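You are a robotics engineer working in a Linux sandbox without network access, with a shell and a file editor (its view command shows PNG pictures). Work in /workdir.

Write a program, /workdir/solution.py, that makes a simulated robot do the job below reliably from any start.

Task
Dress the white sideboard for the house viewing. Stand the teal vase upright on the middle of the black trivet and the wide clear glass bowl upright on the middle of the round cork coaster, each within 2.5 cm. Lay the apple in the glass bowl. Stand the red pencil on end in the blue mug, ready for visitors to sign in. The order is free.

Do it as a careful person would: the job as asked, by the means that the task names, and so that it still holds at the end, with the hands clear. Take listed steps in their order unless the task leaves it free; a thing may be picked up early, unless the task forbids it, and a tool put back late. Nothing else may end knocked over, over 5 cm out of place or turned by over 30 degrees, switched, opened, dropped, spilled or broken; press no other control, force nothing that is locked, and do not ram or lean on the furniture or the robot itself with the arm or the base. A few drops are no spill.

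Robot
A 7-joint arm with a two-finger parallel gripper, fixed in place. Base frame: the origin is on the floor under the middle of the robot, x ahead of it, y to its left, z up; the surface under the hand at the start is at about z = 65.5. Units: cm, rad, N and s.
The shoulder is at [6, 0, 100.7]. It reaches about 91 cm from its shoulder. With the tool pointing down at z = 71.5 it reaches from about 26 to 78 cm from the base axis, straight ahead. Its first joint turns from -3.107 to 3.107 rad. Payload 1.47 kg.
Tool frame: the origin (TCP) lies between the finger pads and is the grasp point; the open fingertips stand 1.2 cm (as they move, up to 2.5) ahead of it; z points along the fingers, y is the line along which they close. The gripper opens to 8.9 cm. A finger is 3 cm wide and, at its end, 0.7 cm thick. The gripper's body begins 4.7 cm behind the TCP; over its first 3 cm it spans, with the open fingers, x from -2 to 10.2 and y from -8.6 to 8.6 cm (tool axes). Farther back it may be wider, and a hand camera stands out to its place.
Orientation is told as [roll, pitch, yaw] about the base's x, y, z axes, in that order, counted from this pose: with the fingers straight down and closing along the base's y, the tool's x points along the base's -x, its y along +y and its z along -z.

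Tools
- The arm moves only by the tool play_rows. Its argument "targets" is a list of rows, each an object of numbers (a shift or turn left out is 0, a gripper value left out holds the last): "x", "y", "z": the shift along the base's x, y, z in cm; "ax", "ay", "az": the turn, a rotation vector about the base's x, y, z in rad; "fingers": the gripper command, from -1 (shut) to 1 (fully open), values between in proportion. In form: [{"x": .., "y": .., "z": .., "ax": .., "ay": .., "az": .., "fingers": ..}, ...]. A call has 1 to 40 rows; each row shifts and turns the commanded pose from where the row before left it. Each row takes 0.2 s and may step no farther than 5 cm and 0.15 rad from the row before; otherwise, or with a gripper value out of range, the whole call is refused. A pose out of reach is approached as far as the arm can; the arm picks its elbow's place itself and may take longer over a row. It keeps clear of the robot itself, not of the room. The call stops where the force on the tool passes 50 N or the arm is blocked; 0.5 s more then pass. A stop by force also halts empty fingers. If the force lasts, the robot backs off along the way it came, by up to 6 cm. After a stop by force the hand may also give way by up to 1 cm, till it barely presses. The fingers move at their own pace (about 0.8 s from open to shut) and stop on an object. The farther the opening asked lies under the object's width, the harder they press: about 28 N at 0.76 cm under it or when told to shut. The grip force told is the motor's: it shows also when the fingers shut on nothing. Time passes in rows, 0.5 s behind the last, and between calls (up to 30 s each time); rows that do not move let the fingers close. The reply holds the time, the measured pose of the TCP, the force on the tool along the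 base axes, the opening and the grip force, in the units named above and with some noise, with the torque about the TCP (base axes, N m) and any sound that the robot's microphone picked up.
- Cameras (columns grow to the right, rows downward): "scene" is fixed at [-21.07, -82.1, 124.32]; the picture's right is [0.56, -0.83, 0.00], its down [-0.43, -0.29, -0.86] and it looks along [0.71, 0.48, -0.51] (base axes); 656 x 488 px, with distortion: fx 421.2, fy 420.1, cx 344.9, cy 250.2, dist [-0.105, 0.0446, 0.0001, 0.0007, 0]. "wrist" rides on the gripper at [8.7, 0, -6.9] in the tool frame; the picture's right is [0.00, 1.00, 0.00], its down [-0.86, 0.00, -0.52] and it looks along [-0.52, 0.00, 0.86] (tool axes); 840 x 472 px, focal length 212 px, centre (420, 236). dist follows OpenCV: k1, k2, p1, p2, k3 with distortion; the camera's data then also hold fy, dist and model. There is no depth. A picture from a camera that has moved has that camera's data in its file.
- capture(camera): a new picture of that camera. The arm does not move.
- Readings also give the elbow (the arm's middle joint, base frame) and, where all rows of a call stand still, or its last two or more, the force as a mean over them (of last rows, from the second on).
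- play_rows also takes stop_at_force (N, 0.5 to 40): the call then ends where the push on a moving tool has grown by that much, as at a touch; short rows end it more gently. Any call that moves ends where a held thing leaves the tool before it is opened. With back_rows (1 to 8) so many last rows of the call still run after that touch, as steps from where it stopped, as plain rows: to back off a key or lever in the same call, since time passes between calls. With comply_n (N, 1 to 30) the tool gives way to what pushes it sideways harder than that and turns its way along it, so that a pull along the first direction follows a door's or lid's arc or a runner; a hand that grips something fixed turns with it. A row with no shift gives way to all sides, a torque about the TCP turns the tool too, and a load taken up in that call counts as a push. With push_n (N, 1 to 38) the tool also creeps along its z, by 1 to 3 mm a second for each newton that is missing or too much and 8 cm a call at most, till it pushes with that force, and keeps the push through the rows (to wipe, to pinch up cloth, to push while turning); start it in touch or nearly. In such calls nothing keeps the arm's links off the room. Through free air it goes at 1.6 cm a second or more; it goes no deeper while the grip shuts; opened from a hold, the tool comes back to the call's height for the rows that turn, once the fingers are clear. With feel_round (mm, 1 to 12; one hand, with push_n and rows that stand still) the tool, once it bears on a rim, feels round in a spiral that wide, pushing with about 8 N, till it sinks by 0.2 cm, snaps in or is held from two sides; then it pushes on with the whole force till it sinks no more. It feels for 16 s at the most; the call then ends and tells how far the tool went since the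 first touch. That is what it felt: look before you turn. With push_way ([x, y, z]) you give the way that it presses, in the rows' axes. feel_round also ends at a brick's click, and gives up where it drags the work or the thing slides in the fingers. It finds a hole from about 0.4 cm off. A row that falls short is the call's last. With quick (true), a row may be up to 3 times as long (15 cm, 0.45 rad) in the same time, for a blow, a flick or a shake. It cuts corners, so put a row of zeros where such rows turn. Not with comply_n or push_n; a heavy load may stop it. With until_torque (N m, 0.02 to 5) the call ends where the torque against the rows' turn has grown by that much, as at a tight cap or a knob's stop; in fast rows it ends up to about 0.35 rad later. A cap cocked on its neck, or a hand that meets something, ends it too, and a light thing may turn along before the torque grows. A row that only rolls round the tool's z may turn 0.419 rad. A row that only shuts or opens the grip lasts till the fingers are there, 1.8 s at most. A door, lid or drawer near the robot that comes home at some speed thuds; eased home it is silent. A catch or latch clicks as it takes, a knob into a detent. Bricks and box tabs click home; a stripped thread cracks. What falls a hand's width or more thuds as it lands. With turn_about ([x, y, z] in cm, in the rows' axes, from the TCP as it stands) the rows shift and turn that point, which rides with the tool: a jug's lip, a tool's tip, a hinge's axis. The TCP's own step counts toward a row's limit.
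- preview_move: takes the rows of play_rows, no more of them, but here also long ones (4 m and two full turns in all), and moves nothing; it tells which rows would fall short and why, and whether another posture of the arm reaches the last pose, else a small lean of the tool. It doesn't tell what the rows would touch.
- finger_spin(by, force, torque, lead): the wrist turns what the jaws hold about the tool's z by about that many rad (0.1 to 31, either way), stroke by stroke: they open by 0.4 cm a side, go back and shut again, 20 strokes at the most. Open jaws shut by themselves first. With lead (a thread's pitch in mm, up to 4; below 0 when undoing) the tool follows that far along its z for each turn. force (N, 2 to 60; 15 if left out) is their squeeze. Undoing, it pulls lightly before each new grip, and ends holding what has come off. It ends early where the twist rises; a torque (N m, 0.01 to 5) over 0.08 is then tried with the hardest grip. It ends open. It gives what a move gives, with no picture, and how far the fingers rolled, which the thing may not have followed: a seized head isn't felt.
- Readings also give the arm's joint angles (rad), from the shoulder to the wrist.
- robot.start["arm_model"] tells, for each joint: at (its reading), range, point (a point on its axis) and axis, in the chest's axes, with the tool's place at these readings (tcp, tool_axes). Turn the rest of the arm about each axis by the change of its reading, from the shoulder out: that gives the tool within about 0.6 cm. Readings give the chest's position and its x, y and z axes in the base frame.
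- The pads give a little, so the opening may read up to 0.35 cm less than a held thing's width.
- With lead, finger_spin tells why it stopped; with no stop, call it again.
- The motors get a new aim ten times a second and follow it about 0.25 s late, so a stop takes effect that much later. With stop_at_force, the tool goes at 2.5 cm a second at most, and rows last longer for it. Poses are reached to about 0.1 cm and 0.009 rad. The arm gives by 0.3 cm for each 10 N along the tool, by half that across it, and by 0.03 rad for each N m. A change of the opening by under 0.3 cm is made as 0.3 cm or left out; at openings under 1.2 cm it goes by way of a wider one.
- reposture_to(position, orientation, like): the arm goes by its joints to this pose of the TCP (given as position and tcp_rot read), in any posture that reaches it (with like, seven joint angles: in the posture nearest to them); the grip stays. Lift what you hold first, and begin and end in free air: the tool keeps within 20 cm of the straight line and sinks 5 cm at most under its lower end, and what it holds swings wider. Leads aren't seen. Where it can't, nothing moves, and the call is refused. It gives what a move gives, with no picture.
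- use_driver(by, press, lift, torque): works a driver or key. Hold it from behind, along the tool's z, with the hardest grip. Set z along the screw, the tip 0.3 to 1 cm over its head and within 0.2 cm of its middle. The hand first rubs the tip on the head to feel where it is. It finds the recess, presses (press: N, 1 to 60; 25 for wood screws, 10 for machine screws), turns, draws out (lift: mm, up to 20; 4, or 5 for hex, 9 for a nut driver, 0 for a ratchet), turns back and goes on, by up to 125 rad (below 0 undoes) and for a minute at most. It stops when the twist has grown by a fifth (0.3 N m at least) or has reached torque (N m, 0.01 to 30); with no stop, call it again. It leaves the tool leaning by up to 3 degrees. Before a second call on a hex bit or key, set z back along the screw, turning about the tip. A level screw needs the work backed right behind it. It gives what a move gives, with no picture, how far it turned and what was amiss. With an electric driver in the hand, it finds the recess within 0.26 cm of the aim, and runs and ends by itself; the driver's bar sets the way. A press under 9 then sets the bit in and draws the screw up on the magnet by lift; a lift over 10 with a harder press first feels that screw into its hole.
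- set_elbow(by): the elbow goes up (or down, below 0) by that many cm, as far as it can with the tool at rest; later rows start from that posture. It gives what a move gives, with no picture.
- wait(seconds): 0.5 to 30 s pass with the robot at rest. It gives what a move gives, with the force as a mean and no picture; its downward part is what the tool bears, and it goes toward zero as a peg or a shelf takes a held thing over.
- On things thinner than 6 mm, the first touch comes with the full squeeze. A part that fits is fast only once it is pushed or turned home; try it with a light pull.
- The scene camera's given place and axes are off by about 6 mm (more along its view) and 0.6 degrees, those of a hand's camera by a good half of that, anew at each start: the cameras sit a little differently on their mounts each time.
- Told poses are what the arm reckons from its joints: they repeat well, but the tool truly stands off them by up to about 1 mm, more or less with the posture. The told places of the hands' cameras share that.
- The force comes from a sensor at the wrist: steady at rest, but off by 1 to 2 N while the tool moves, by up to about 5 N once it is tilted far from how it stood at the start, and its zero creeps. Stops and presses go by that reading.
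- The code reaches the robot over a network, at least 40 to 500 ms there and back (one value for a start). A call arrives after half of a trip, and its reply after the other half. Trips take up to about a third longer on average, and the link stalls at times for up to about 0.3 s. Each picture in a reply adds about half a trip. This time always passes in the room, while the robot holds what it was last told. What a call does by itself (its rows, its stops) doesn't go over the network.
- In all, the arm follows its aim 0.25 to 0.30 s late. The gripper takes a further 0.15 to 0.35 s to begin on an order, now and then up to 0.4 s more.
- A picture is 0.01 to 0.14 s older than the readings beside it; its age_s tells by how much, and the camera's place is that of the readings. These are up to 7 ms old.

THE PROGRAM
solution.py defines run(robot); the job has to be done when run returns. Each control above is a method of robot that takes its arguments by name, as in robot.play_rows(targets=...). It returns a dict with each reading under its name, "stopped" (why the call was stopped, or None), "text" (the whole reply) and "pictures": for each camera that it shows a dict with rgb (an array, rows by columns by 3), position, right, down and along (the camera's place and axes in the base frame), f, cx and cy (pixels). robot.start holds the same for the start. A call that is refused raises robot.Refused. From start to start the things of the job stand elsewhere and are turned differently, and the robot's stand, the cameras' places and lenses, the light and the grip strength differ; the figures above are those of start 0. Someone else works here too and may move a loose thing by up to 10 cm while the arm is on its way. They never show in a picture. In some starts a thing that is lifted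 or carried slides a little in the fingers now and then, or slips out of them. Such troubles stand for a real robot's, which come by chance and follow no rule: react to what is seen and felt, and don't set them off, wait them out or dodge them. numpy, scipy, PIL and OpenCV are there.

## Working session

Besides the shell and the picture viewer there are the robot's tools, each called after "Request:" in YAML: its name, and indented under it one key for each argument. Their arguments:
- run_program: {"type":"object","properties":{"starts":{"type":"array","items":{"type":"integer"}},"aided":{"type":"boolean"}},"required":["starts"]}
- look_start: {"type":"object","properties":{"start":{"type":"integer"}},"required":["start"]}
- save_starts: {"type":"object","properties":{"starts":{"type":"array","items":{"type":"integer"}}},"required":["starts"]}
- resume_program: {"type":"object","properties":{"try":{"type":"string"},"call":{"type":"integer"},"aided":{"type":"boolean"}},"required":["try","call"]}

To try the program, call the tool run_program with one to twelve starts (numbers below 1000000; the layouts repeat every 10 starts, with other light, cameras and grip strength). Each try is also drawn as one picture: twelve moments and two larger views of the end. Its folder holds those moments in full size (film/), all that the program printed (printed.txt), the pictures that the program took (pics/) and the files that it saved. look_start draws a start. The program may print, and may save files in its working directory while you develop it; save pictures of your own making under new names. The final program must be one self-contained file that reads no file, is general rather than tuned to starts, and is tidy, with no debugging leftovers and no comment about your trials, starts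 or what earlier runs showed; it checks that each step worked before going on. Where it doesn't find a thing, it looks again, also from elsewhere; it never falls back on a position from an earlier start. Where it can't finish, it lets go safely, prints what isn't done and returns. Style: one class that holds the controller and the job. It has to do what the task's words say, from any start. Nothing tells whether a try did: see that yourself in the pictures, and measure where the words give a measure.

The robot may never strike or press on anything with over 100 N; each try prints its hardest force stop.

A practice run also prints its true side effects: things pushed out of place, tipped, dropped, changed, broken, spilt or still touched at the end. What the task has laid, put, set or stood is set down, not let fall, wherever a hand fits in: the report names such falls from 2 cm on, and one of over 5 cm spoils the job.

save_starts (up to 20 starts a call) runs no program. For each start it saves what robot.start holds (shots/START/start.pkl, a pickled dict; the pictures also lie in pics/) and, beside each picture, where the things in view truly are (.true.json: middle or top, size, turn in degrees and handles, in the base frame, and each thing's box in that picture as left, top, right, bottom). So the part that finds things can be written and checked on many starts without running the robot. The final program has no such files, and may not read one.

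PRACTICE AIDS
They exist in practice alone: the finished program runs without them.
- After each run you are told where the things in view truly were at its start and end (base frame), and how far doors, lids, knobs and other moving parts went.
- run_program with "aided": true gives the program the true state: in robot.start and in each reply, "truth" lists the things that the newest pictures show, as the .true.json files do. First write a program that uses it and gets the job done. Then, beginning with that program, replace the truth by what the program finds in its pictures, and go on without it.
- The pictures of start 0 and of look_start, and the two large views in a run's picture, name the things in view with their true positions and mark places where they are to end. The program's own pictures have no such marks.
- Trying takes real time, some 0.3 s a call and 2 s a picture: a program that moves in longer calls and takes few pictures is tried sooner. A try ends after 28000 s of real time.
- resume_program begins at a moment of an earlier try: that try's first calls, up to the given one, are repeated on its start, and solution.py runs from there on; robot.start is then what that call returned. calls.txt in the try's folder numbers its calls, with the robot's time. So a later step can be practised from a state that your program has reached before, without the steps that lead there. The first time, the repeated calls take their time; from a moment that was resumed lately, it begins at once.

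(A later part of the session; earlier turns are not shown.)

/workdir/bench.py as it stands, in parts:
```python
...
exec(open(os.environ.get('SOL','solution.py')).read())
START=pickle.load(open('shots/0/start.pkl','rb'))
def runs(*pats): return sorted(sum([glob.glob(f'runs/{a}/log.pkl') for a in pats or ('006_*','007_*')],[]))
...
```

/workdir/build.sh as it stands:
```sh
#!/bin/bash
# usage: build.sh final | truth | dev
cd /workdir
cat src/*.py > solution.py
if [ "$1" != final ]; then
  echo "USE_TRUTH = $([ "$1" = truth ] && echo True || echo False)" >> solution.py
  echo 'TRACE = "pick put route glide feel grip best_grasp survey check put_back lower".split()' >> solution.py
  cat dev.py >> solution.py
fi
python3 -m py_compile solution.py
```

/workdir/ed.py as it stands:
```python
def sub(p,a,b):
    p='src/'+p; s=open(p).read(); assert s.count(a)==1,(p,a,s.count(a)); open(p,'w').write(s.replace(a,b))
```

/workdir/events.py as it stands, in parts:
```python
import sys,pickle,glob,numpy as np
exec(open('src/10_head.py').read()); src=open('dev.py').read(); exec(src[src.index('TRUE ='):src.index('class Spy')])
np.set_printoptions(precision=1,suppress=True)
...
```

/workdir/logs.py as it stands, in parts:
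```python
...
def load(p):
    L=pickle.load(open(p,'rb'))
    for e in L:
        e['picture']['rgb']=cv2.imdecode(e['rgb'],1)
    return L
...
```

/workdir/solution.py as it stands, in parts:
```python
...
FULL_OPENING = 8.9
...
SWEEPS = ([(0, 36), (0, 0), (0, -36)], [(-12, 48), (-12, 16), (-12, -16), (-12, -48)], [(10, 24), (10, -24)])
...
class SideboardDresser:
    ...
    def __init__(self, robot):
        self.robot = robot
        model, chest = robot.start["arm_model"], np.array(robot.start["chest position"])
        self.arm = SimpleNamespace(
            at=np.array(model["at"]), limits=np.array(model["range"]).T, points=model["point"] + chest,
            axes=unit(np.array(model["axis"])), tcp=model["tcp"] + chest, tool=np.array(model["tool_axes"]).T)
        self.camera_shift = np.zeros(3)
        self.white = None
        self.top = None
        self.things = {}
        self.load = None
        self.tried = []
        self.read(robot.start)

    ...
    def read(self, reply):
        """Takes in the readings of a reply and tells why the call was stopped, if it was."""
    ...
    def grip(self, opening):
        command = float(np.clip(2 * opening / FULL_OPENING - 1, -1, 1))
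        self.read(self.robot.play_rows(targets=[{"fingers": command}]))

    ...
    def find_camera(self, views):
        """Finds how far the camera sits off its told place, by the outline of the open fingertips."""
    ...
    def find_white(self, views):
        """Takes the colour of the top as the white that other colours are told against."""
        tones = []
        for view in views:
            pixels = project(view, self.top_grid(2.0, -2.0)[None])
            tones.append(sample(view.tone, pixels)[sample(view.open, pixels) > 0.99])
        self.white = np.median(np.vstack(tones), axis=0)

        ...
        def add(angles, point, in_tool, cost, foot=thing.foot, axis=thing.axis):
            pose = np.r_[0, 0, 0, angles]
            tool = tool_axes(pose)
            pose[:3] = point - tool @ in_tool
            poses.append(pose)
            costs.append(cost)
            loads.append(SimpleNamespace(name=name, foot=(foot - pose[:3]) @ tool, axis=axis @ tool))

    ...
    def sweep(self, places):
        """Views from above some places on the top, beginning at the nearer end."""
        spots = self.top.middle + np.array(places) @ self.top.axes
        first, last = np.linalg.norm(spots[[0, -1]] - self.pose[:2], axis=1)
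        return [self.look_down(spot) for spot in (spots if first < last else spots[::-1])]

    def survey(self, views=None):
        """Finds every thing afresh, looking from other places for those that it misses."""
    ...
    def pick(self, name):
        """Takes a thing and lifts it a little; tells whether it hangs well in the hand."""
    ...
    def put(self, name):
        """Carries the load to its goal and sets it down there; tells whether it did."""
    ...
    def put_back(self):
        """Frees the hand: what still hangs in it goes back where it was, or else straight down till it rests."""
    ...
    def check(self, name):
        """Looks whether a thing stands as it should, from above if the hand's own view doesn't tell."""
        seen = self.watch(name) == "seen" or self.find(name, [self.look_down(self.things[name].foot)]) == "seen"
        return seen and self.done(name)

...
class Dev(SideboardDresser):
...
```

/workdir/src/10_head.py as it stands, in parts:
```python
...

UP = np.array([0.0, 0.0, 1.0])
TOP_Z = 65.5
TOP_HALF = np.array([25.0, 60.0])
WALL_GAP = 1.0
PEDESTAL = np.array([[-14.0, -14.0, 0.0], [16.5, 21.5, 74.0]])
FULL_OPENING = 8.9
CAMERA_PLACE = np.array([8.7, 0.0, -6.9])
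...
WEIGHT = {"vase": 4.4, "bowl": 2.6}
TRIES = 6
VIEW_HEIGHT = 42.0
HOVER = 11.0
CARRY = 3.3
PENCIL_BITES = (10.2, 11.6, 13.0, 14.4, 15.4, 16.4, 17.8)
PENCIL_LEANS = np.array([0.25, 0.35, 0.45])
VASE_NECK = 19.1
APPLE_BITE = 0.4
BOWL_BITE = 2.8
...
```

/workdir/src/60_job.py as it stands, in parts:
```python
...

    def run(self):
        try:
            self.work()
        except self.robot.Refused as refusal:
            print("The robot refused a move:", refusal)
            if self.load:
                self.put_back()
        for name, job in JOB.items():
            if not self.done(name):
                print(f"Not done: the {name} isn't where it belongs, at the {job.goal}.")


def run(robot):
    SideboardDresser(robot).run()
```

View /workdir/viz/a.png

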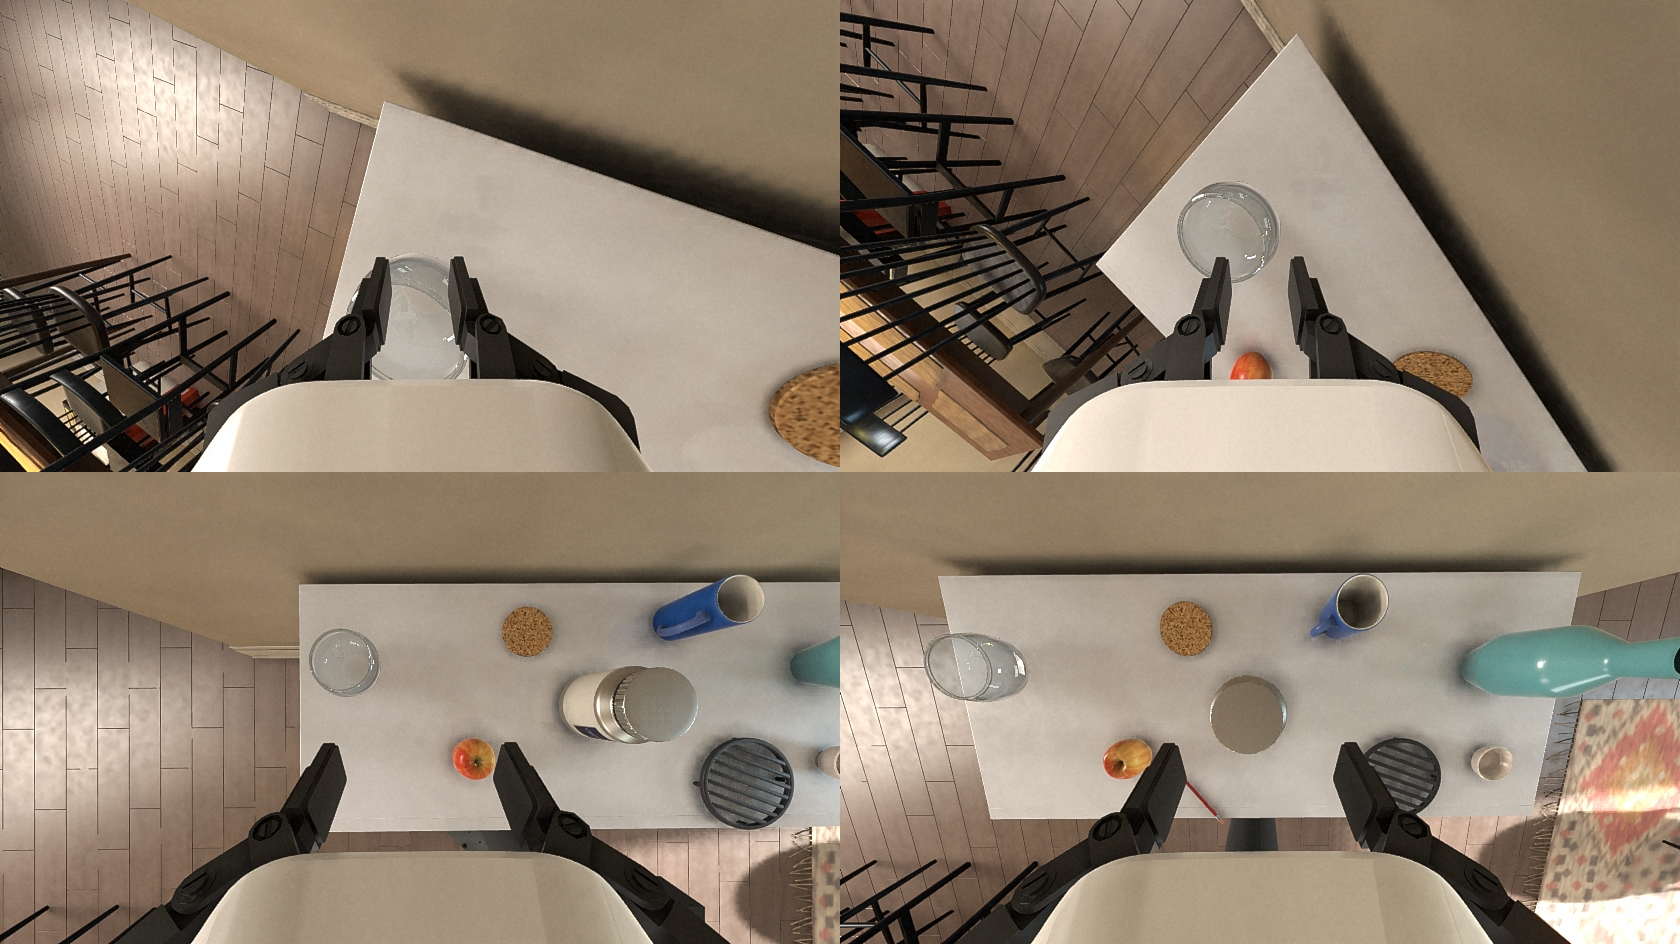

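```bash
cd /workdir && ./build.sh final && wc -l solution.py && awk 'length>120{print FNR": "length}' solution.py; python3 - <<'EOF'
import ast,re
src=open('solution.py').read(); t=ast.parse(src)
names=set()
for n in t.body:
    if isinstance(n,(ast.Import,ast.ImportFrom)): names|={a.asname or a.name for a in n.names}
    if isinstance(n,ast.Assign): names|={x.id for x in n.targets}
    if isinstance(n,ast.FunctionDef): names.add(n.name)
    if isinstance(n,ast.ClassDef): names|={f.name for f in n.body if isinstance(f,ast.FunctionDef)}
print('unused:',[n for n in names if len(re.findall(r'\b'+n+r'\b',src))<2])
for f in ast.walk(t):
    if isinstance(f,ast.FunctionDef):
        st={x.id for x in ast.walk(f) if isinstance(x,ast.Name) and isinstance(x.ctx,ast.Store)}|{a.arg for a in f.args.args}
        ld={x.id for x in ast.walk(f) if isinstance(x,ast.Name) and isinstance(x.ctx,ast.Load)}
        if st-ld-{'_','self'}: print(f.name,st-ld)
attrs=set(re.findall(r'self\.(\w+) =',src)); print([a for a in attrs if len(re.findall(r'self\.'+a+r'\b',src))<2])
EOF
grep -nE 'print|open\(|truth|pickle|start [0-9]|TODO' solution.py; grep -nE '^\s*#' solution.py | cut -c1-130; grep -n -B3 -A3 -E '^(def project|class Sideboard|    # ---- (Seeing|Choosing|The job))' solution.py | cut -c1-70 | head -50; cat -s solution.py | wc -l
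```

```text
1126 solution.py
unused: ['__init__']
[]
1117:            print("The robot refused a move:", refusal)
1122:                print(f"Not done: the {name} isn't where it belongs, at the {job.goal}.")
25:# The edges of a fully open fingertip that the camera sees in outline, end to end in the tool frame.
29:# Outlines as (radius, height), from the foot up.
45:# The middle line of the mug's handle as (radius, height), and how far it stands out at most.
48:# For what others may stand on: how far from its middle they do, and how high over its foot.
50:# The radii of the sharp edges round each thing's top.
53:# Where the pencil is red, from its blunt end.
55:# The evidence that it takes to believe in each thing, in the order in which they are sought.
58:# Sets of places to look down from, as (depth, length) from the middle of the top.
61:# For each thing to move: where it goes, how far above that thing's foot it comes to rest, how much sooner it
62:# may touch, the opening to take it with, the openings that tell a good hold, and the opening to let it go with.
69:# The weights, in N, that the wrist can tell from its own errors.
348:    # ---- The arm's geometry
386:    # ---- Clearance
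483:    # ---- Moving
565:    # ---- Seeing
644:            # The pencil fits under the trivet, where it shows only between the bars.
780:    # ---- Choosing poses
823:            # A vase that lies is lifted by its neck and swings down between the pads till it hangs upright.
885:        # A hold on the pencil that is no good for the mug still serves to lay it down where there is more room.
912:    # ---- The job
1043:        # A stop halts fingers that a thing has just left, so their opening tells only after a new order to shut.
1057:                # Fingers that can't open are inside something, which they would lift.
184-    return np.array([point for box in boxes for point in product(
185-        *(np.linspace(low, high, 2 + int((high - low) / spacing)) 
186-
187:def project(view, points):
188-    """Pixel places of points in a view; far outside it for those 
189-    local = (points - view.position) @ view.axes.T
190-    depth = local[..., 2:]
--
328-    return total / len(sights)
329-
330-
331:class SideboardDresser:
332-    """Finds the things with the hand's camera, plans the hand's w
333-
334-    def __init__(self, robot):
--
562-                with suppress(self.robot.Refused):
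563-                    self.read(self.robot.set_elbow(by=20))
564-        return apart(goal, self.pose) < 1.0
565:    # ---- Seeing
566-
567-    def view_of(self, picture):
568-        """A picture with its camera and the part of it that the h
--
777-        load.foot, load.axis, load.slide = ways.foot[best], ways.a
778-        self.things[load.name] = in_room(self.pose, load)
779-
780:    # ---- Choosing poses
781-
782-    def headings(self, point):
783-        """The headings that the last joint allows over a point.""
--
909-        effort = self.effort(poses, JOB["pencil"].release).clip(No
910-        return poses[np.argmin(effort + cramped + 0.1 * np.linalg.
911-
912:    # ---- The job
913-
914-    def look_down(self, spot):
915-        """A view from above a spot, or from where the hand is if 
1097
```

```bash
cd /workdir && echo >> src/10_head.py && echo >> src/30_class.py && cat > e.py <<'EOF'
from ed import *
sub('10_head.py','''TRIES = 6
VIEW_HEIGHT = 42.0
HOVER = 11.0
CARRY = 3.3
PENCIL_BITES''','''TRIES = 6
# How high the camera looks from, how far before a grasp the hand halts, and how high a load is carried.
VIEW_HEIGHT = 42.0
HOVER = 11.0
CARRY = 3.3
# Where along the pencil it may be taken, and how it may lean as it goes into the mug.
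PENCIL_BITES''')
sub('10_head.py','''VASE_NECK = 19.1
''','''# The height of the vase's hold, how far the fingertips pass the apple's middle and the bowl's rim, and the
# slope of the bowl's wall there.
VASE_NECK = 19.1
''')
sub('10_head.py','''UP = np.array([0.0, 0.0, 1.0])
TOP_Z''','''UP = np.array([0.0, 0.0, 1.0])
# The sideboard's top: its height, half its depth and length, and how far it stands off the wall.
TOP_Z''')
sub('10_head.py','''WALL_GAP = 1.0
PEDESTAL''','''WALL_GAP = 1.0
# The robot's own stand, as two corners, and its hand.
PEDESTAL''')
sub('60_job.py','''    def run(self):
        try:''','''    def run(self):
        """Does the job and tells what is left undone."""
        try:''')
EOF
python3 e.py; ./build.sh final; awk 'length>120{print FNR": "length}' solution.py; grep -n -B3 -E '^(def project|    # ---- )' solution.py | cut -c1-40 | tr '\n' '|'; echo; grep -nE ' +$' solution.py | head; tail -22 solution.py; md5sum solution.py; cp solution.py final_v1.py
```

```text
191-        *(np.linspace(low, high, 2 +|192-|193-|194:def project(view, points):|--|352-        self.tried = []|353-        self.read(robot.start)|354-|355:    # ---- The arm's geometry|--|390-        room = np.minimum(joints - l|391-        return joints, np.where(np.l|392-|393:    # ---- Clearance|--|487-            gap = np.minimum(gap, se|488-        return gap|489-|490:    # ---- Moving|--|570-                    self.read(self.r|571-        return apart(goal, self.pose|572-|573:    # ---- Seeing|--|785-        load.foot, load.axis, load.s|786-        self.things[load.name] = in_|787-|788:    # ---- Choosing poses|--|917-        effort = self.effort(poses, |918-        return poses[np.argmin(effor|919-|920:    # ---- The job|
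            tries[name] += 1
            worked = self.pick(name) and self.put(name) and self.check(name)
            if self.load:
                self.put_back()
            if not worked or not self.next_thing(tries):
                self.survey()

    def run(self):
        """Does the job and tells what is left undone."""
        try:
            self.work()
        except self.robot.Refused as refusal:
            print("The robot refused a move:", refusal)
            if self.load:
                self.put_back()
        for name, job in JOB.items():
            if not self.done(name):
                print(f"Not done: the {name} isn't where it belongs, at the {job.goal}.")


def run(robot):
    SideboardDresser(robot).run()
bf1411004af31fb1d0773db7f9628ea9  solution.py
```

```bash
cd /workdir && ./build.sh dev && python3 - <<'EOF'
import pickle,numpy as np
L=pickle.load(open('runs/022_start64/log.pkl','rb')); e=L[30]; S=pickle.load(open('shots/0/start.pkl','rb'))
def lit(x):
    if isinstance(x,dict): return '{'+','.join('%r:%s'%(k,lit(v)) for k,v in x.items())+'}'
    if isinstance(x,np.ndarray): return 'np.array(%r)'%x.tolist()
    return repr(x.item() if hasattr(x,'item') else x)
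open('stage3.py','w').write('''
def run(robot):
    robot.start.setdefault("arm_model", %r)
    d = Dev(robot); N = lambda x: SimpleNamespace(**x)
    d.things = {n: N(t) for n, t in %s.items()}; d.top = N(%s); d.load = N(%s); d.load.taken = N(d.load.taken)
    print("at", d.pose, d.opening, d.force)
    d.put_back()
    d.grip(FULL_OPENING); V = d.sweep(SWEEPS[0]); d.find_camera(V); d.find_white(V); d.survey(V)
    print(d.pick("vase") and d.put("vase") and d.check("vase")); print("." * 2500)
'''%(S['arm_model'],lit(e['things']),lit(e['top']),lit(e['load'])))
EOF
cat stage3.py >> solution.py; python3 -m py_compile solution.py
```

```text
(no output)
```

Request:
resume_program:
  try: "022_start64"
  call: 107
  aided: true

```text
start 64: the program ran to its end; ended at 331 s after 38 calls; force stops 0; side effects: none; picture: runs/024_start64/film.png
truly, at the start (base frame, cm): teal vase middle [75.1, -10.6, 76.0], turned 100.0 degrees; trivet top [44.0, -14.4, 67.3], turned 175.0 degrees; glass candle bowl middle [59.4, 58.4, 69.5], turned -127.0 degrees; coaster top [54.7, 41.8, 66.1], turned -47.0 degrees; apple middle [38.6, 54.9, 68.8], turned 155.0 degrees; pencil middle [39.6, 12.8, 65.9], turned -49.0 degrees; mug middle [78.5, 4.3, 70.2], turned -128.0 degrees; coaster middle [54.7, 41.8, 65.8], turned -47.0 degrees; lid middle [59.0, 18.4, 77.9], turned 180.0 degrees; candle tin middle [59.0, 18.4, 71.9], turned 180.0 degrees
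truly, at the end (base frame, cm): teal vase middle [43.9, -14.4, 77.8], turned 99.0 degrees; glass candle bowl middle [55.2, 41.6, 70.1], turned -139.0 degrees; coaster top [54.7, 41.8, 66.1], turned -47.0 degrees; apple middle [55.2, 41.6, 69.8], turned 155.0 degrees; pencil middle [81.3, 4.9, 73.3], turned -25.0 degrees; mug middle [78.5, 4.3, 70.2], turned -128.0 degrees; trivet middle [44.0, -14.4, 66.4], turned 175.0 degrees; small dish middle [47.5, -30.1, 67.0], turned 180.0 degrees; lid middle [59.0, 18.4, 77.9], turned 180.0 degrees
truly, parts that move: white sideboard upper dining drawer slides from 0 (shut) to 320 (open) mm: 0 at the start, 0 to 0 on the way, 0 at the end; sliding sideboard door slides from 0 (shut) to 390 (open) mm: 0 at the start, 0 to 0 on the way, 0 at the end
........................................................................................................................................................................................................................................................................................................................................................................................................................................................................................................................................................................................................................................................................................................................................................................................................................................................................................................................................................................................................................................................................................................................................................................................................................................................................................................................................................................................................................................................................................................................................................................................................................................................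...........................................................................................................................................................................................................................................................................................................................................................................................................................................................................................................................................................................................................................................................................................................................................................................................................................................................................................................................................
```

```bash
cd /workdir && grep -vE '^\.\.\.|route' runs/024_start64/printed.txt | cut -c1-110 | head -5; cp final_v1.py solution.py; md5sum solution.py
```

```text
at [67.77 -7.67 90.15  2.22 -0.   -0.  ] 4.35 [0.  0.1 0.3]
  grip 0.0 -> None | call 1 w 0.0
  grip 7.0 -> None | call 2 w 7.0
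put_back -> None | call 3
  grip 8.9 -> None | call 4 w 8.88
bf1411004af31fb1d0773db7f9628ea9  solution.py
```

Request:
run_program:
  starts: [1100,2211,3322,4433,5544,6655,7766,8877,9988,1099]
  aided: false

```text
start 1100: the program ran to its end; ended at 304 s after 127 calls; force stops 0; side effects: none; picture: runs/025_start1100/film.png
truly, at the start (base frame, cm): teal vase middle [40.7, -66.6, 76.0], turned -94.0 degrees; trivet top [17.3, -53.0, 67.3], turned 43.0 degrees; glass candle bowl middle [88.3, -0.6, 69.5], turned -59.0 degrees; coaster top [64.7, -19.6, 66.1], turned 180.0 degrees; apple middle [68.4, -2.1, 68.8], turned -95.0 degrees; pencil middle [29.4, -30.0, 65.9], turned 49.0 degrees; mug middle [58.6, -51.4, 70.2], turned -73.0 degrees; lid middle [47.4, -36.1, 77.9], turned 135.0 degrees; coaster middle [64.7, -19.6, 65.8], turned 180.0 degrees; candle tin middle [47.4, -36.1, 71.9], turned 135.0 degrees
truly, at the end (base frame, cm): teal vase middle [17.2, -53.2, 77.8], turned -109.0 degrees; trivet top [17.3, -53.0, 67.3], turned 43.0 degrees; glass candle bowl middle [65.1, -19.7, 70.1], turned -59.0 degrees; coaster top [64.7, -19.6, 66.1], turned 180.0 degrees; apple middle [65.1, -19.7, 69.7], turned -89.0 degrees; pencil middle [57.7, -51.5, 73.2], turned 77.0 degrees; mug middle [58.6, -51.4, 70.2], turned -73.0 degrees; coaster middle [64.7, -19.6, 65.8], turned 180.0 degrees; lid middle [47.4, -36.1, 77.9], turned 135.0 degrees; candle tin middle [47.4, -36.1, 71.9], turned 135.0 degrees
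truly, parts that move: white sideboard upper dining drawer slides from 0 (shut) to 320 (open) mm: 0 at the start, 0 to 0 on the way, 0 at the end; white sideboard upper lounge drawer slides from 0 (shut) to 320 (open) mm: 0 at the start, 0 to 0 on the way, 0 at the end; sliding sideboard door slides from 0 (shut) to 390 (open) mm: 0 at the start, 0 to 0 on the way, 0 at the end

start 2211: the program ran to its end; ended at 315 s after 131 calls; force stops 0; side effects: none; picture: runs/025_start2211/film.png
truly, at the start (base frame, cm): teal vase middle [58.5, -42.6, 76.0], turned -167.0 degrees; trivet top [36.5, -21.7, 67.3], turned -30.0 degrees; glass candle bowl middle [41.6, 47.1, 69.5], turned 73.0 degrees; coaster top [66.5, 39.1, 66.1], turned 170.0 degrees; apple middle [45.8, 25.8, 68.8], turned -90.0 degrees; pencil middle [31.1, 21.7, 65.9], turned 47.0 degrees; mug middle [64.4, -25.7, 70.2], turned 175.0 degrees; lid middle [49.0, 9.4, 77.9], turned 180.0 degrees; candle tin middle [49.0, 9.4, 71.9], turned 180.0 degrees
truly, at the end (base frame, cm): teal vase middle [37.1, -21.3, 77.8], turned -164.0 degrees; trivet top [36.5, -21.7, 67.3], turned -30.0 degrees; glass candle bowl middle [66.2, 39.4, 70.1], turned 145.0 degrees; coaster top [66.5, 39.1, 66.1], turned 170.0 degrees; apple middle [66.2, 39.4, 69.8], turned -46.0 degrees; pencil middle [68.0, -25.1, 73.3], turned 23.0 degrees; mug middle [64.4, -25.7, 70.2], turned 175.0 degrees; lid middle [49.0, 9.4, 77.9], turned 180.0 degrees; candle tin middle [49.0, 9.4, 71.9], turned 180.0 degrees; coaster middle [66.5, 39.1, 65.8], turned 170.0 degrees
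truly, parts that move: white sideboard upper dining drawer slides from 0 (shut) to 320 (open) mm: 0 at the start, 0 to 0 on the way, 0 at the end; sliding sideboard door slides from 0 (shut) to 390 (open) mm: 0 at the start, 0 to 0 on the way, 0 at the end

start 3322: the program ran to its end; ended at 307 s after 147 calls; force stops 0; side effects: none; picture: runs/025_start3322/film.png
truly, at the start (base frame, cm): teal vase middle [66.8, -30.4, 76.0], turned -156.0 degrees; trivet top [46.8, -28.5, 67.3], turned 82.0 degrees; glass candle bowl middle [32.2, 42.8, 69.5], turned 75.0 degrees; coaster top [62.3, 35.3, 66.1], turned -20.0 degrees; apple middle [39.5, 28.5, 68.8], turned 18.0 degrees; pencil middle [42.2, 16.1, 65.9], turned -144.0 degrees; mug middle [62.9, -12.4, 70.2], turned -96.0 degrees; lid middle [49.0, -4.6, 77.9], turned 180.0 degrees; candle tin middle [49.0, -4.6, 71.9], turned 180.0 degrees; trivet middle [46.8, -28.5, 66.4], turned 82.0 degrees
truly, at the end (base frame, cm): teal vase middle [46.8, -28.7, 77.8], turned -151.0 degrees; trivet top [46.8, -28.5, 67.3], turned 82.0 degrees; glass candle bowl middle [62.4, 35.3, 70.1], turned 17.0 degrees; coaster top [62.3, 35.3, 66.1], turned -20.0 degrees; apple middle [62.4, 35.2, 69.7], turned 17.0 degrees; pencil middle [64.7, -9.8, 73.2], turned -149.0 degrees; mug middle [62.9, -12.4, 70.2], turned -96.0 degrees; coaster middle [62.3, 35.3, 65.8], turned -20.0 degrees; lid middle [49.0, -4.6, 77.9], turned 180.0 degrees
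truly, parts that move: white sideboard upper dining drawer slides from 0 (shut) to 320 (open) mm: 0 at the start, 0 to 0 on the way, 0 at the end; sliding sideboard door slides from 0 (shut) to 390 (open) mm: 0 at the start, 0 to 0 on the way, 0 at the end; white sideboard upper lounge drawer slides from 0 (shut) to 320 (open) mm: 0 at the start, 0 to 0 on the way, 0 at the end

start 4433: the program ran to its end; ended at 280 s after 122 calls; force stops 0; side effects: none; picture: runs/025_start4433/film.png
truly, at the start (base frame, cm): teal vase middle [74.5, 16.5, 76.0], turned -103.0 degrees; trivet top [42.5, 12.1, 67.3], turned -75.0 degrees; glass candle bowl middle [13.4, 75.1, 69.5], turned 146.0 degrees; coaster top [44.0, 60.3, 66.1], turned 28.0 degrees; apple middle [13.1, 54.7, 68.8], turned 168.0 degrees; pencil middle [24.0, 25.6, 65.9], turned -114.0 degrees; mug middle [61.3, 38.1, 70.2], turned 159.0 degrees; lid middle [36.2, 40.2, 77.9], turned -135.0 degrees; candle tin middle [36.2, 40.2, 71.9], turned -135.0 degrees
truly, at the end (base frame, cm): teal vase middle [42.7, 12.0, 77.8], turned -98.0 degrees; trivet top [42.5, 12.1, 67.3], turned -75.0 degrees; glass candle bowl middle [43.8, 60.3, 70.1], turned 137.0 degrees; coaster top [44.0, 60.3, 66.1], turned 28.0 degrees; apple middle [44.2, 60.5, 70.0], turned -176.0 degrees; pencil middle [64.7, 36.7, 73.4], turned -30.0 degrees; mug middle [61.3, 38.1, 70.2], turned 159.0 degrees; lid middle [36.2, 40.2, 77.9], turned -135.0 degrees; candle tin middle [36.2, 40.2, 71.9], turned -135.0 degrees; coaster middle [44.0, 60.3, 65.8], turned 28.0 degrees

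start 5544: the program ran to its end; ended at 267 s after 120 calls; force stops 0; side effects: none; picture: runs/025_start5544/film.png
truly, at the start (base frame, cm): teal vase middle [75.1, -10.6, 76.0], turned 100.0 degrees; trivet top [44.0, -14.4, 67.3], turned 175.0 degrees; glass candle bowl middle [59.4, 58.4, 69.5], turned -127.0 degrees; coaster top [54.7, 41.8, 66.1], turned -47.0 degrees; apple middle [38.6, 54.9, 68.8], turned 155.0 degrees; pencil middle [39.6, 12.8, 65.9], turned -49.0 degrees; mug middle [78.5, 4.3, 70.2], turned -128.0 degrees; lid middle [59.0, 18.4, 77.9], turned 180.0 degrees; candle tin middle [59.0, 18.4, 71.9], turned 180.0 degrees; trivet middle [44.0, -14.4, 66.4], turned 175.0 degrees
truly, at the end (base frame, cm): teal vase middle [44.2, -14.6, 77.8], turned 88.0 degrees; trivet top [44.0, -14.4, 67.3], turned 175.0 degrees; glass candle bowl middle [54.9, 42.0, 70.1], turned -127.0 degrees; coaster top [54.7, 41.8, 66.1], turned -47.0 degrees; apple middle [54.9, 42.1, 69.7], turned 151.0 degrees; pencil middle [81.3, 4.7, 73.4], turned -39.0 degrees; mug middle [78.5, 4.3, 70.2], turned -128.0 degrees; lid middle [59.0, 18.4, 77.9], turned 180.0 degrees; coaster middle [54.7, 41.8, 65.8], turned -47.0 degrees; candle tin middle [59.0, 18.4, 71.9], turned 180.0 degrees
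truly, parts that move: sliding sideboard door slides from 0 (shut) to 390 (open) mm: 0 at the start, 0 to 0 on the way, 0 at the end

start 6655: the program ran to its end; ended at 289 s after 121 calls; force stops 0; side effects: none; picture: runs/025_start6655/film.png
truly, at the start (base frame, cm): teal vase middle [73.3, 27.3, 76.0], turned -133.0 degrees; trivet top [44.9, 16.8, 67.3], turned -7.0 degrees; glass candle bowl middle [9.4, 81.1, 69.5], turned 65.0 degrees; coaster top [14.0, 62.5, 66.1], turned -75.0 degrees; apple middle [5.3, 49.1, 68.8], turned -163.0 degrees; pencil middle [14.5, 47.7, 65.9], turned -136.0 degrees; mug middle [40.0, 56.8, 70.2], turned 67.0 degrees; lid middle [30.5, 45.8, 77.9], turned -135.0 degrees; trivet middle [44.9, 16.8, 66.4], turned -7.0 degrees; candle tin middle [30.5, 45.8, 71.9], turned -135.0 degrees; small dish middle [56.7, 3.4, 67.0], turned -135.0 degrees
truly, at the end (base frame, cm): teal vase middle [44.9, 16.8, 77.8], turned -135.0 degrees; trivet top [44.9, 16.8, 67.3], turned -7.0 degrees; glass candle bowl middle [13.9, 62.6, 70.1], turned 63.0 degrees; coaster top [14.0, 62.5, 66.1], turned -75.0 degrees; apple middle [13.9, 62.7, 69.8], turned -159.0 degrees; pencil middle [37.8, 56.3, 73.4], turned 147.0 degrees; mug middle [40.0, 56.8, 70.2], turned 67.0 degrees; coaster middle [14.0, 62.5, 65.8], turned -75.0 degrees; lid middle [30.5, 45.8, 77.9], turned -135.0 degrees
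truly, parts that move: sliding sideboard door slides from 0 (shut) to 390 (open) mm: 0 at the start, 0 to 0 on the way, 0 at the end

start 7766: the program ran to its end; ended at 289 s after 131 calls; force stops 0; side effects: none; picture: runs/025_start7766/film.png
truly, at the start (base frame, cm): teal vase middle [72.7, -19.6, 76.0], turned 42.0 degrees; trivet top [48.3, -16.3, 67.3], turned -5.0 degrees; glass candle bowl middle [46.5, 58.6, 69.5], turned -178.0 degrees; coaster top [54.0, 35.5, 66.1], turned -9.0 degrees; apple middle [40.5, 25.1, 68.8], turned 35.0 degrees; pencil middle [33.6, -4.6, 65.9], turned -100.0 degrees; mug middle [68.5, 0.7, 70.2], turned 2.0 degrees
truly, at the end (base frame, cm): teal vase middle [48.3, -16.3, 77.8], turned 37.0 degrees; trivet top [48.3, -16.3, 67.3], turned -5.0 degrees; glass candle bowl middle [54.2, 35.6, 70.1], turned -179.0 degrees; coaster top [54.0, 35.5, 66.1], turned -9.0 degrees; apple middle [54.3, 35.6, 69.8], turned 37.0 degrees; pencil middle [67.1, 2.5, 73.2], turned -106.0 degrees; mug middle [68.5, 0.7, 70.2], turned 2.0 degrees; coaster middle [54.0, 35.5, 65.8], turned -9.0 degrees
truly, parts that move: sliding sideboard door slides from 0 (shut) to 390 (open) mm: 0 at the start, 0 to 0 on the way, 0 at the end

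start 8877: the program ran to its end; ended at 282 s after 128 calls; force stops 0; side effects: none; picture: runs/025_start8877/film.png
truly, at the start (base frame, cm): teal vase middle [72.4, -26.8, 76.0], turned 100.0 degrees; trivet top [37.2, -24.2, 67.3], turned 15.0 degrees; glass candle bowl middle [49.3, 23.1, 69.5], turned 121.0 degrees; coaster top [70.6, 35.9, 66.1], turned 36.0 degrees; apple middle [41.2, 45.4, 68.8], turned -172.0 degrees; pencil middle [38.8, 23.7, 65.9], turned 90.0 degrees; mug middle [64.9, 8.0, 70.2], turned 167.0 degrees; trivet middle [37.2, -24.2, 66.4], turned 15.0 degrees; lid middle [47.4, 6.0, 77.9], turned 180.0 degrees; candle tin middle [47.4, 6.0, 71.9], turned 180.0 degrees; small dish middle [35.9, -42.5, 67.0], turned 180.0 degrees
truly, at the end (base frame, cm): teal vase middle [37.2, -24.2, 77.8], turned 99.0 degrees; trivet top [37.2, -24.2, 67.3], turned 15.0 degrees; glass candle bowl middle [70.6, 35.4, 70.1], turned 135.0 degrees; coaster top [70.6, 35.9, 66.1], turned 36.0 degrees; apple middle [70.8, 35.8, 70.0], turned -152.0 degrees; pencil middle [66.5, 9.5, 73.4], turned 94.0 degrees; mug middle [64.9, 8.0, 70.2], turned 167.0 degrees; coaster middle [70.6, 35.9, 65.8], turned 36.0 degrees
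truly, parts that move: white sideboard upper dining drawer slides from 0 (shut) to 320 (open) mm: 0 at the start, 0 to 0 on the way, 0 at the end; sliding sideboard door slides from 0 (shut) to 390 (open) mm: 0 at the start, 0 to 0 on the way, 0 at the end; white sideboard upper lounge drawer slides from 0 (shut) to 320 (open) mm: 0 at the start, 0 to 0 on the way, 0 at the end

start 9988: the program ran to its end; ended at 271 s after 122 calls; force stops 0; side effects: none; picture: runs/025_start9988/film.png
truly, at the start (base frame, cm): teal vase middle [69.9, 32.0, 76.0], turned -170.0 degrees; trivet top [48.8, 18.7, 67.3], turned -114.0 degrees; glass candle bowl middle [11.3, 72.7, 69.5], turned -7.0 degrees; coaster top [30.5, 57.3, 66.1], turned -145.0 degrees; apple middle [18.7, 42.2, 68.8], turned 2.0 degrees; pencil middle [34.0, 23.3, 65.9], turned -132.0 degrees; mug middle [50.5, 46.8, 70.2], turned 111.0 degrees; lid middle [36.8, 38.2, 77.9], turned -135.0 degrees; candle tin middle [36.8, 38.2, 71.9], turned -135.0 degrees; trivet middle [48.8, 18.7, 66.4], turned -114.0 degrees
truly, at the end (base frame, cm): teal vase middle [48.9, 18.6, 77.8], turned -176.0 degrees; trivet top [48.8, 18.7, 67.3], turned -114.0 degrees; glass candle bowl middle [30.5, 57.5, 70.1], turned -10.0 degrees; coaster top [30.5, 57.3, 66.1], turned -145.0 degrees; apple middle [30.5, 57.4, 69.8], turned -4.0 degrees; pencil middle [50.6, 47.0, 73.4], turned 116.0 degrees; mug middle [50.5, 46.8, 70.2], turned 111.0 degrees; coaster middle [30.5, 57.3, 65.8], turned -145.0 degrees
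truly, parts that move: sliding sideboard door slides from 0 (shut) to 390 (open) mm: 0 at the start, 0 to 0 on the way, 0 at the end

start 1099: the program ran to its end; ended at 280 s after 129 calls; force stops 0; side effects: none; picture: runs/025_start1099/film.png
truly, at the start (base frame, cm): teal vase middle [56.7, -46.3, 76.0], turned -3.0 degrees; trivet top [33.5, -31.3, 67.3], turned 70.0 degrees; glass candle bowl middle [65.7, 42.3, 69.5], turned 42.0 degrees; coaster top [64.0, 11.1, 66.1], turned -178.0 degrees; apple middle [39.3, 22.9, 68.8], turned 125.0 degrees; pencil middle [29.9, 10.7, 65.9], turned 38.0 degrees; mug middle [64.8, -16.6, 70.2], turned 120.0 degrees; lid middle [49.0, -1.1, 77.9], turned 180.0 degrees; candle tin middle [49.0, -1.1, 71.9], turned 180.0 degrees; coaster middle [64.0, 11.1, 65.8], turned -178.0 degrees
truly, at the end (base frame, cm): teal vase middle [33.5, -31.4, 77.8], turned -9.0 degrees; trivet top [33.5, -31.3, 67.3], turned 70.0 degrees; glass candle bowl middle [64.1, 11.3, 70.1], turned 44.0 degrees; coaster top [64.0, 11.1, 66.1], turned -178.0 degrees; apple middle [64.2, 11.4, 69.8], turned 130.0 degrees; pencil middle [67.0, -16.7, 73.3], turned 46.0 degrees; mug middle [64.8, -16.6, 70.2], turned 120.0 degrees; lid middle [49.0, -1.1, 77.9], turned 180.0 degrees; coaster middle [64.0, 11.1, 65.8], turned -178.0 degrees; candle tin middle [49.0, -1.1, 71.9], turned 180.0 degrees
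truly, parts that move: sliding sideboard door slides from 0 (shut) to 390 (open) mm: 0 at the start, 0 to 0 on the way, 0 at the end; white sideboard upper lounge drawer slides from 0 (shut) to 320 (open) mm: 0 at the start, 0 to 0 on the way, 0 at the end
```

```bash
cd /workdir && wc -c runs/025_*/printed.txt | tail -1; ls runs/025_start3322 runs/025_start3322/film | tr '\n' ' '; echo; ls runs/025_start3322/pics | head -4 | tr '\n' ' '; echo; for d in runs/025_*; do echo "$(basename $d) $(awk '{printf "%s", ($4=="capture"?"C":($4=="play_rows"?".":($4=="set_elbow"?"e":"R")))}' $d/calls.txt)"; done; python3 - <<'EOF'
import cv2,glob,numpy as np
ims=[]
for f in sorted(glob.glob('runs/025_*/film.png')):
    im=cv2.imread(f)[600:1000,50:590]; cv2.putText(im,f.split('start')[1][:4],(5,25),0,0.8,(255,255,255),2); ims.append(cv2.resize(im,(432,320),interpolation=cv2.INTER_AREA))
ims+= [np.zeros_like(ims[0])]*2
cv2.imwrite('viz/ends.png',np.vstack([np.hstack(ims[i:i+4]) for i in (0,4,8)]))
EOF
```

```text
0 total
runs/025_start3322: calls.txt film film.png pics printed.txt solution.py  runs/025_start3322/film: 00_0s.png 01_19s.png 02_43s.png 03_74s.png 04_92s.png 05_113s.png 06_127s.png 07_160s.png 08_190s.png 09_225s.png 10_270s.png 11_307s.png 
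000_scene.json 000_scene.png 000_wrist.json 000_wrist.png 
025_start1099 ....C..RC..RC.....C.C...C.C.C..C...C..C...C...eC.C.C..C...C..C.....C...eC.C.C.....C....C..C...C...eC.C.C..C...C..C...C...C..RC.RC
025_start1100 ...RC..RC..RC....C.C..C.C.C..C...C..C...C...C.C.C..C....C..C.....C....eC.C.C....C....C..C...C...C.C.C..C..C..C...C...RC..RC..RC
025_start2211 ....RC..RC..RC....e..R..C.C.C..C..C..C...C...eC.C.C..C...C..C.....C...eC.C.C....C....C..C...C.....eC.C.C..C...C..C...C...RC..RC..RC
025_start3322 ....RC..RC..RC...C.C.C..C..C..C...C...C.C.C..C...C..C.....C...C.C.C....C....C..C...C...C.C.C.........C..RC..RC....eC.C.C..C...C..C...C...RC..RC..RC
025_start4433 ..RC..C..RC....C.C.C..C...C..C...C.....eC.C.C..C...C..C.....C....C.C.C....C...C..C...C.....C.C.C..C...C..C...C...C..RC..RC
025_start5544 ....RC..RC..RC....C.C.C..C..C..C...C...C.C.C..C...C..C.....C....C.C.C.....C....C..C...C...C.C.C..C..C..C...C...C..RC..RC
025_start6655 ...C..RC..RC....C.C.C..C..C..C...C...C.C.C..C....C..C.....C...C.C.C.....C...C..C...C....eC.C.C..C...C..C...C...RC..RC..RC
025_start7766 ....RC..RC..RC....eC.C.C..C..C..C...C...eC.C.C..C....C..C.....C...C.C...C.C.C....C....C..C...C.....C.C.C..C...C..C...C....RC..RC.RC
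025_start8877 ....C..RC..RC....C.C.C..C..C..C...C...C.C.C..C...C..C.....C...C.C....C.C.C.....C....C..C...C...eC.C.C..C..C..C...C....RC..RC..RC
025_start9988 ...C..C..RC....C.C.C..C..C..C...C...eC.C.C..C....C..C.....C....C.C.C....C....C..C...C.....C.C.C..C...C..C...C...RC..RC..RC
```

View /workdir/viz/ends.png

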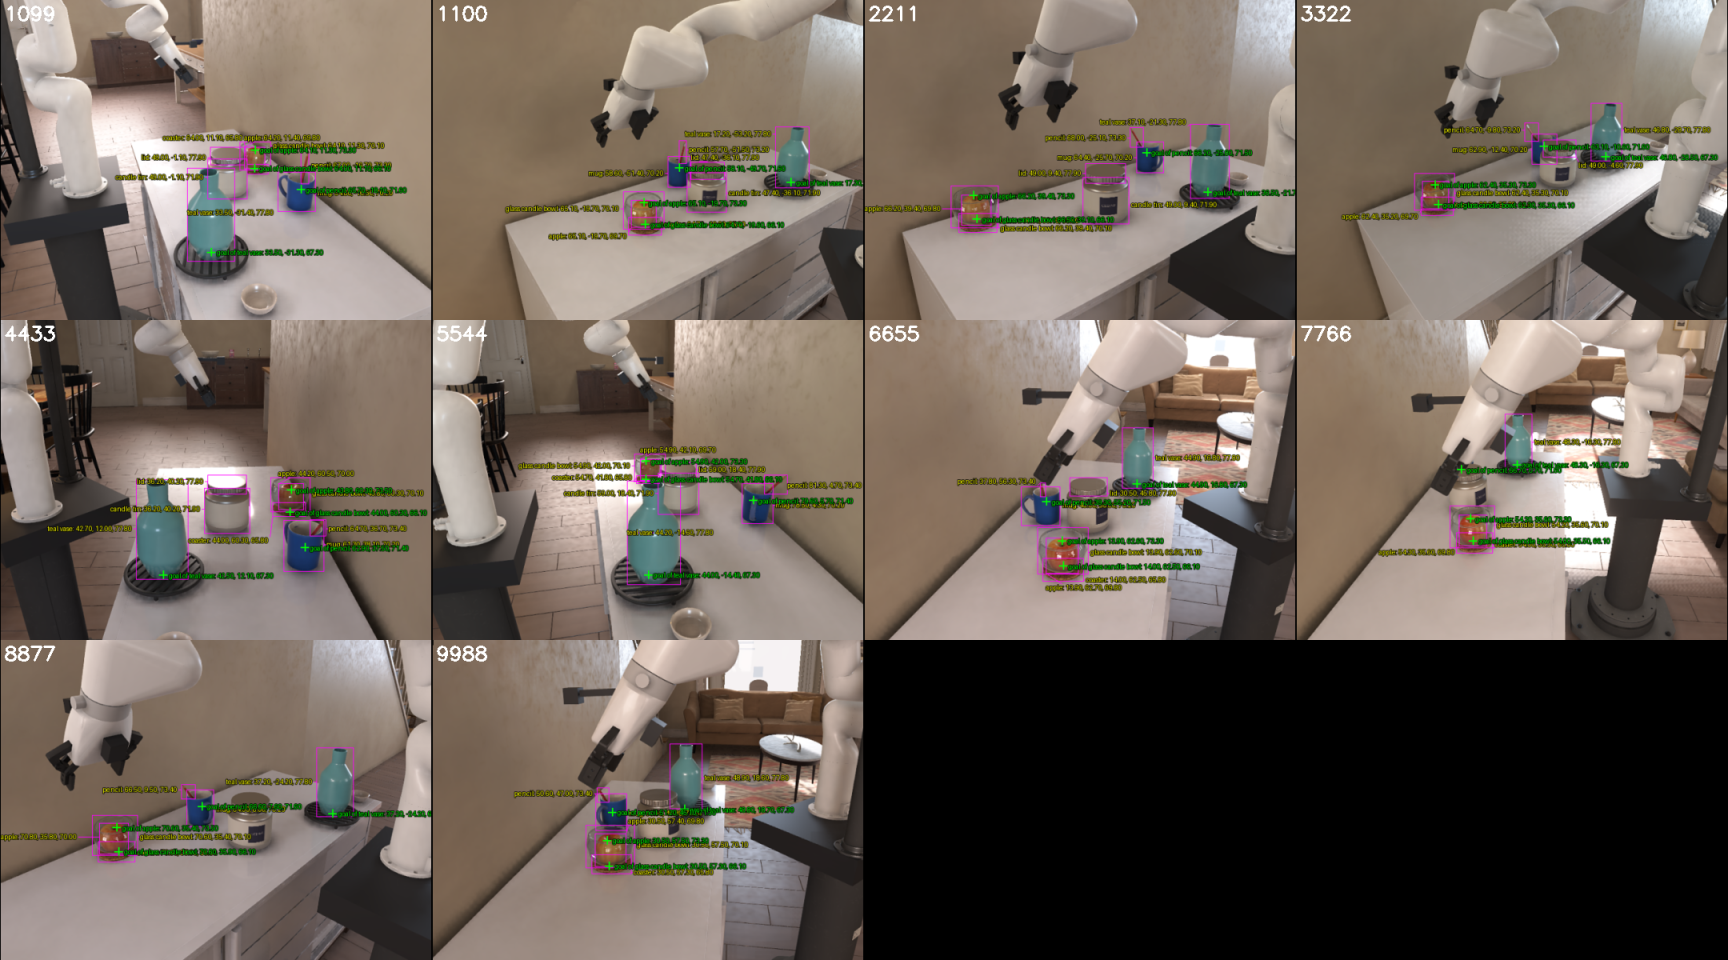

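```bash
cd /workdir && ls runs/025_start3322/pics | grep wrist.png | tr '\n' ' ' | sed 's/_wrist.png//g'; echo; sed -n '91,103p' runs/025_start3322/calls.txt | tr '\n' ';'; python3 - <<'EOF'
import cv2,glob,numpy as np
def pics(s): return sorted(glob.glob(f'runs/025_start{s}/pics/*_wrist.png'))
sel=[(3322,26),(3322,27),(3322,31),(7766,18),(7766,19),(7766,20),(8877,18),(8877,19),(8877,20)]
ims=[]
for s,i in sel:
    im=cv2.resize(cv2.imread(pics(s)[i]),(560,315),interpolation=cv2.INTER_AREA); cv2.putText(im,f'{s} #{i}',(5,25),0,0.8,(255,255,255),2); ims.append(im)
cv2.imwrite('viz/a.png',np.vstack([np.hstack(ims[i:i+3]) for i in (0,3,6)]))
EOF
```

```text
000 008 013 018 024 027 029 033 037 040 045 051 053 056 059 064 068 076 081 083 086 091 097 101 106 111 113 115 127 131 136 143 145 148 151 156 159 163 169 173 178 
91 197.2 s play_rows;92 197.3 s capture;93 199.8 s play_rows;94 202.4 s play_rows;95 203.2 s play_rows;96 204.6 s play_rows;97 206.0 s play_rows;98 207.8 s play_rows;99 209.1 s play_rows;100 212.5 s play_rows;101 213.7 s play_rows;102 213.8 s capture;103 217.8 s play_rows;
```

View /workdir/viz/a.png

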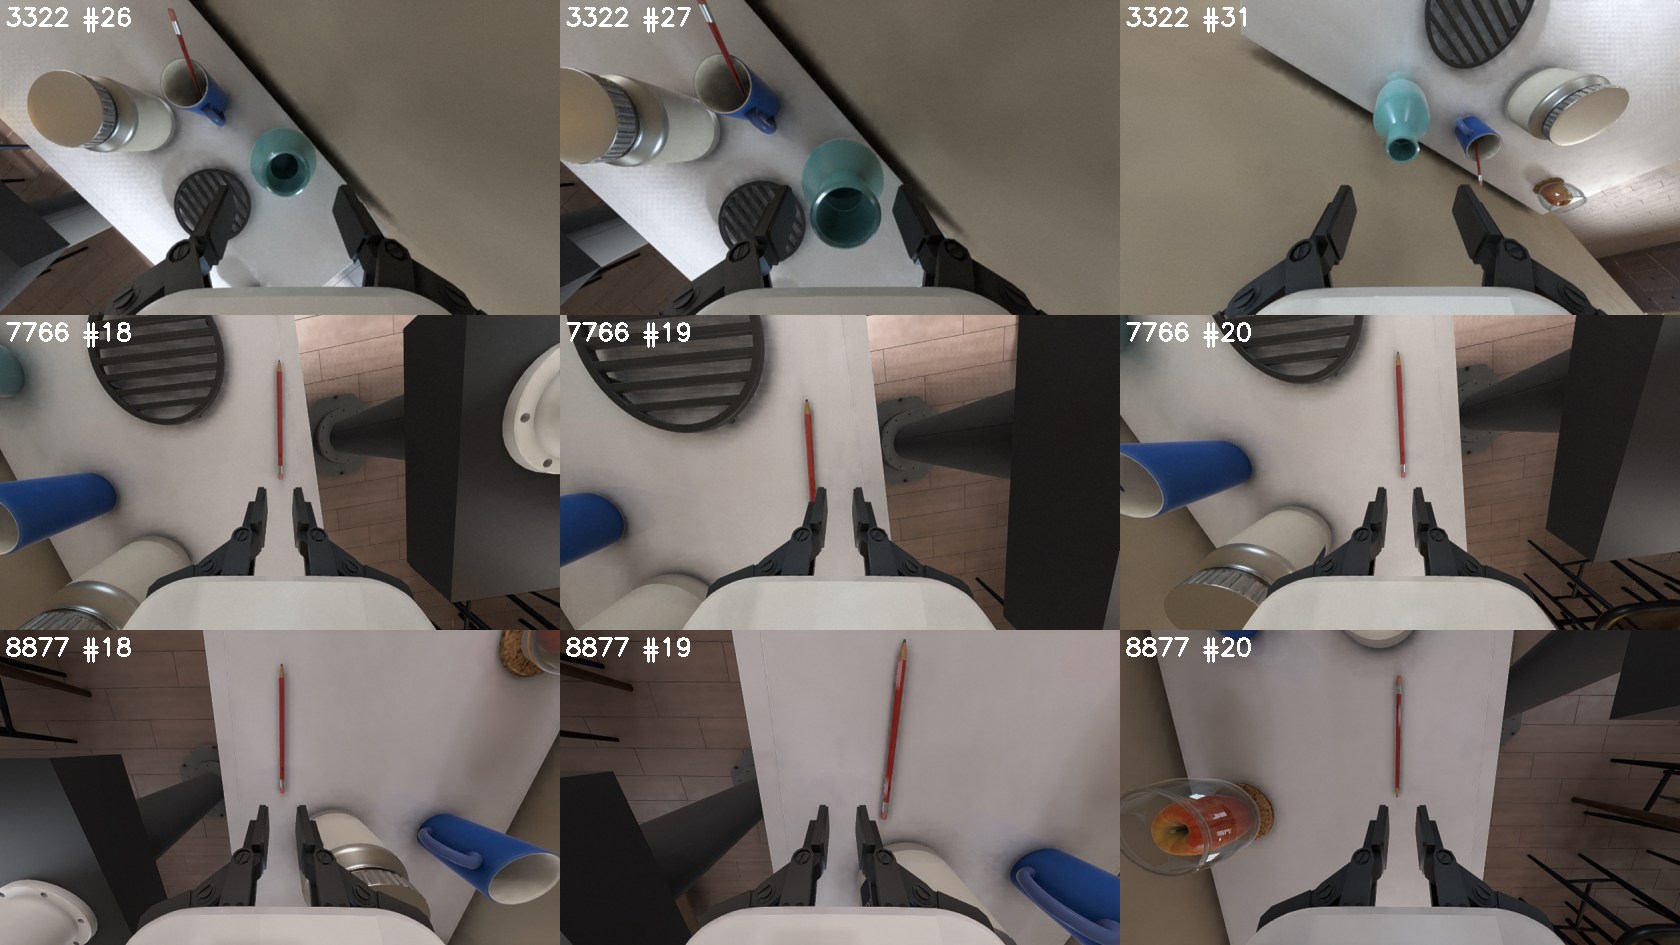

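```bash
cd /workdir && cat > solution.py <<'EOF'
def run(robot):
    s = robot.start
    print({k: s[k] for k in ("stopped", "position", "ft_force", "gripper_width")}, [l for l in s["text"].split("\n") if "sound" in l or "hear" in l])
    print([(t["name"], t.get("centre"), t.get("tilt")) for t in robot.capture(camera="wrist")["truth"] if "vase" in t["name"]])
EOF
```

```text
(no output)
```

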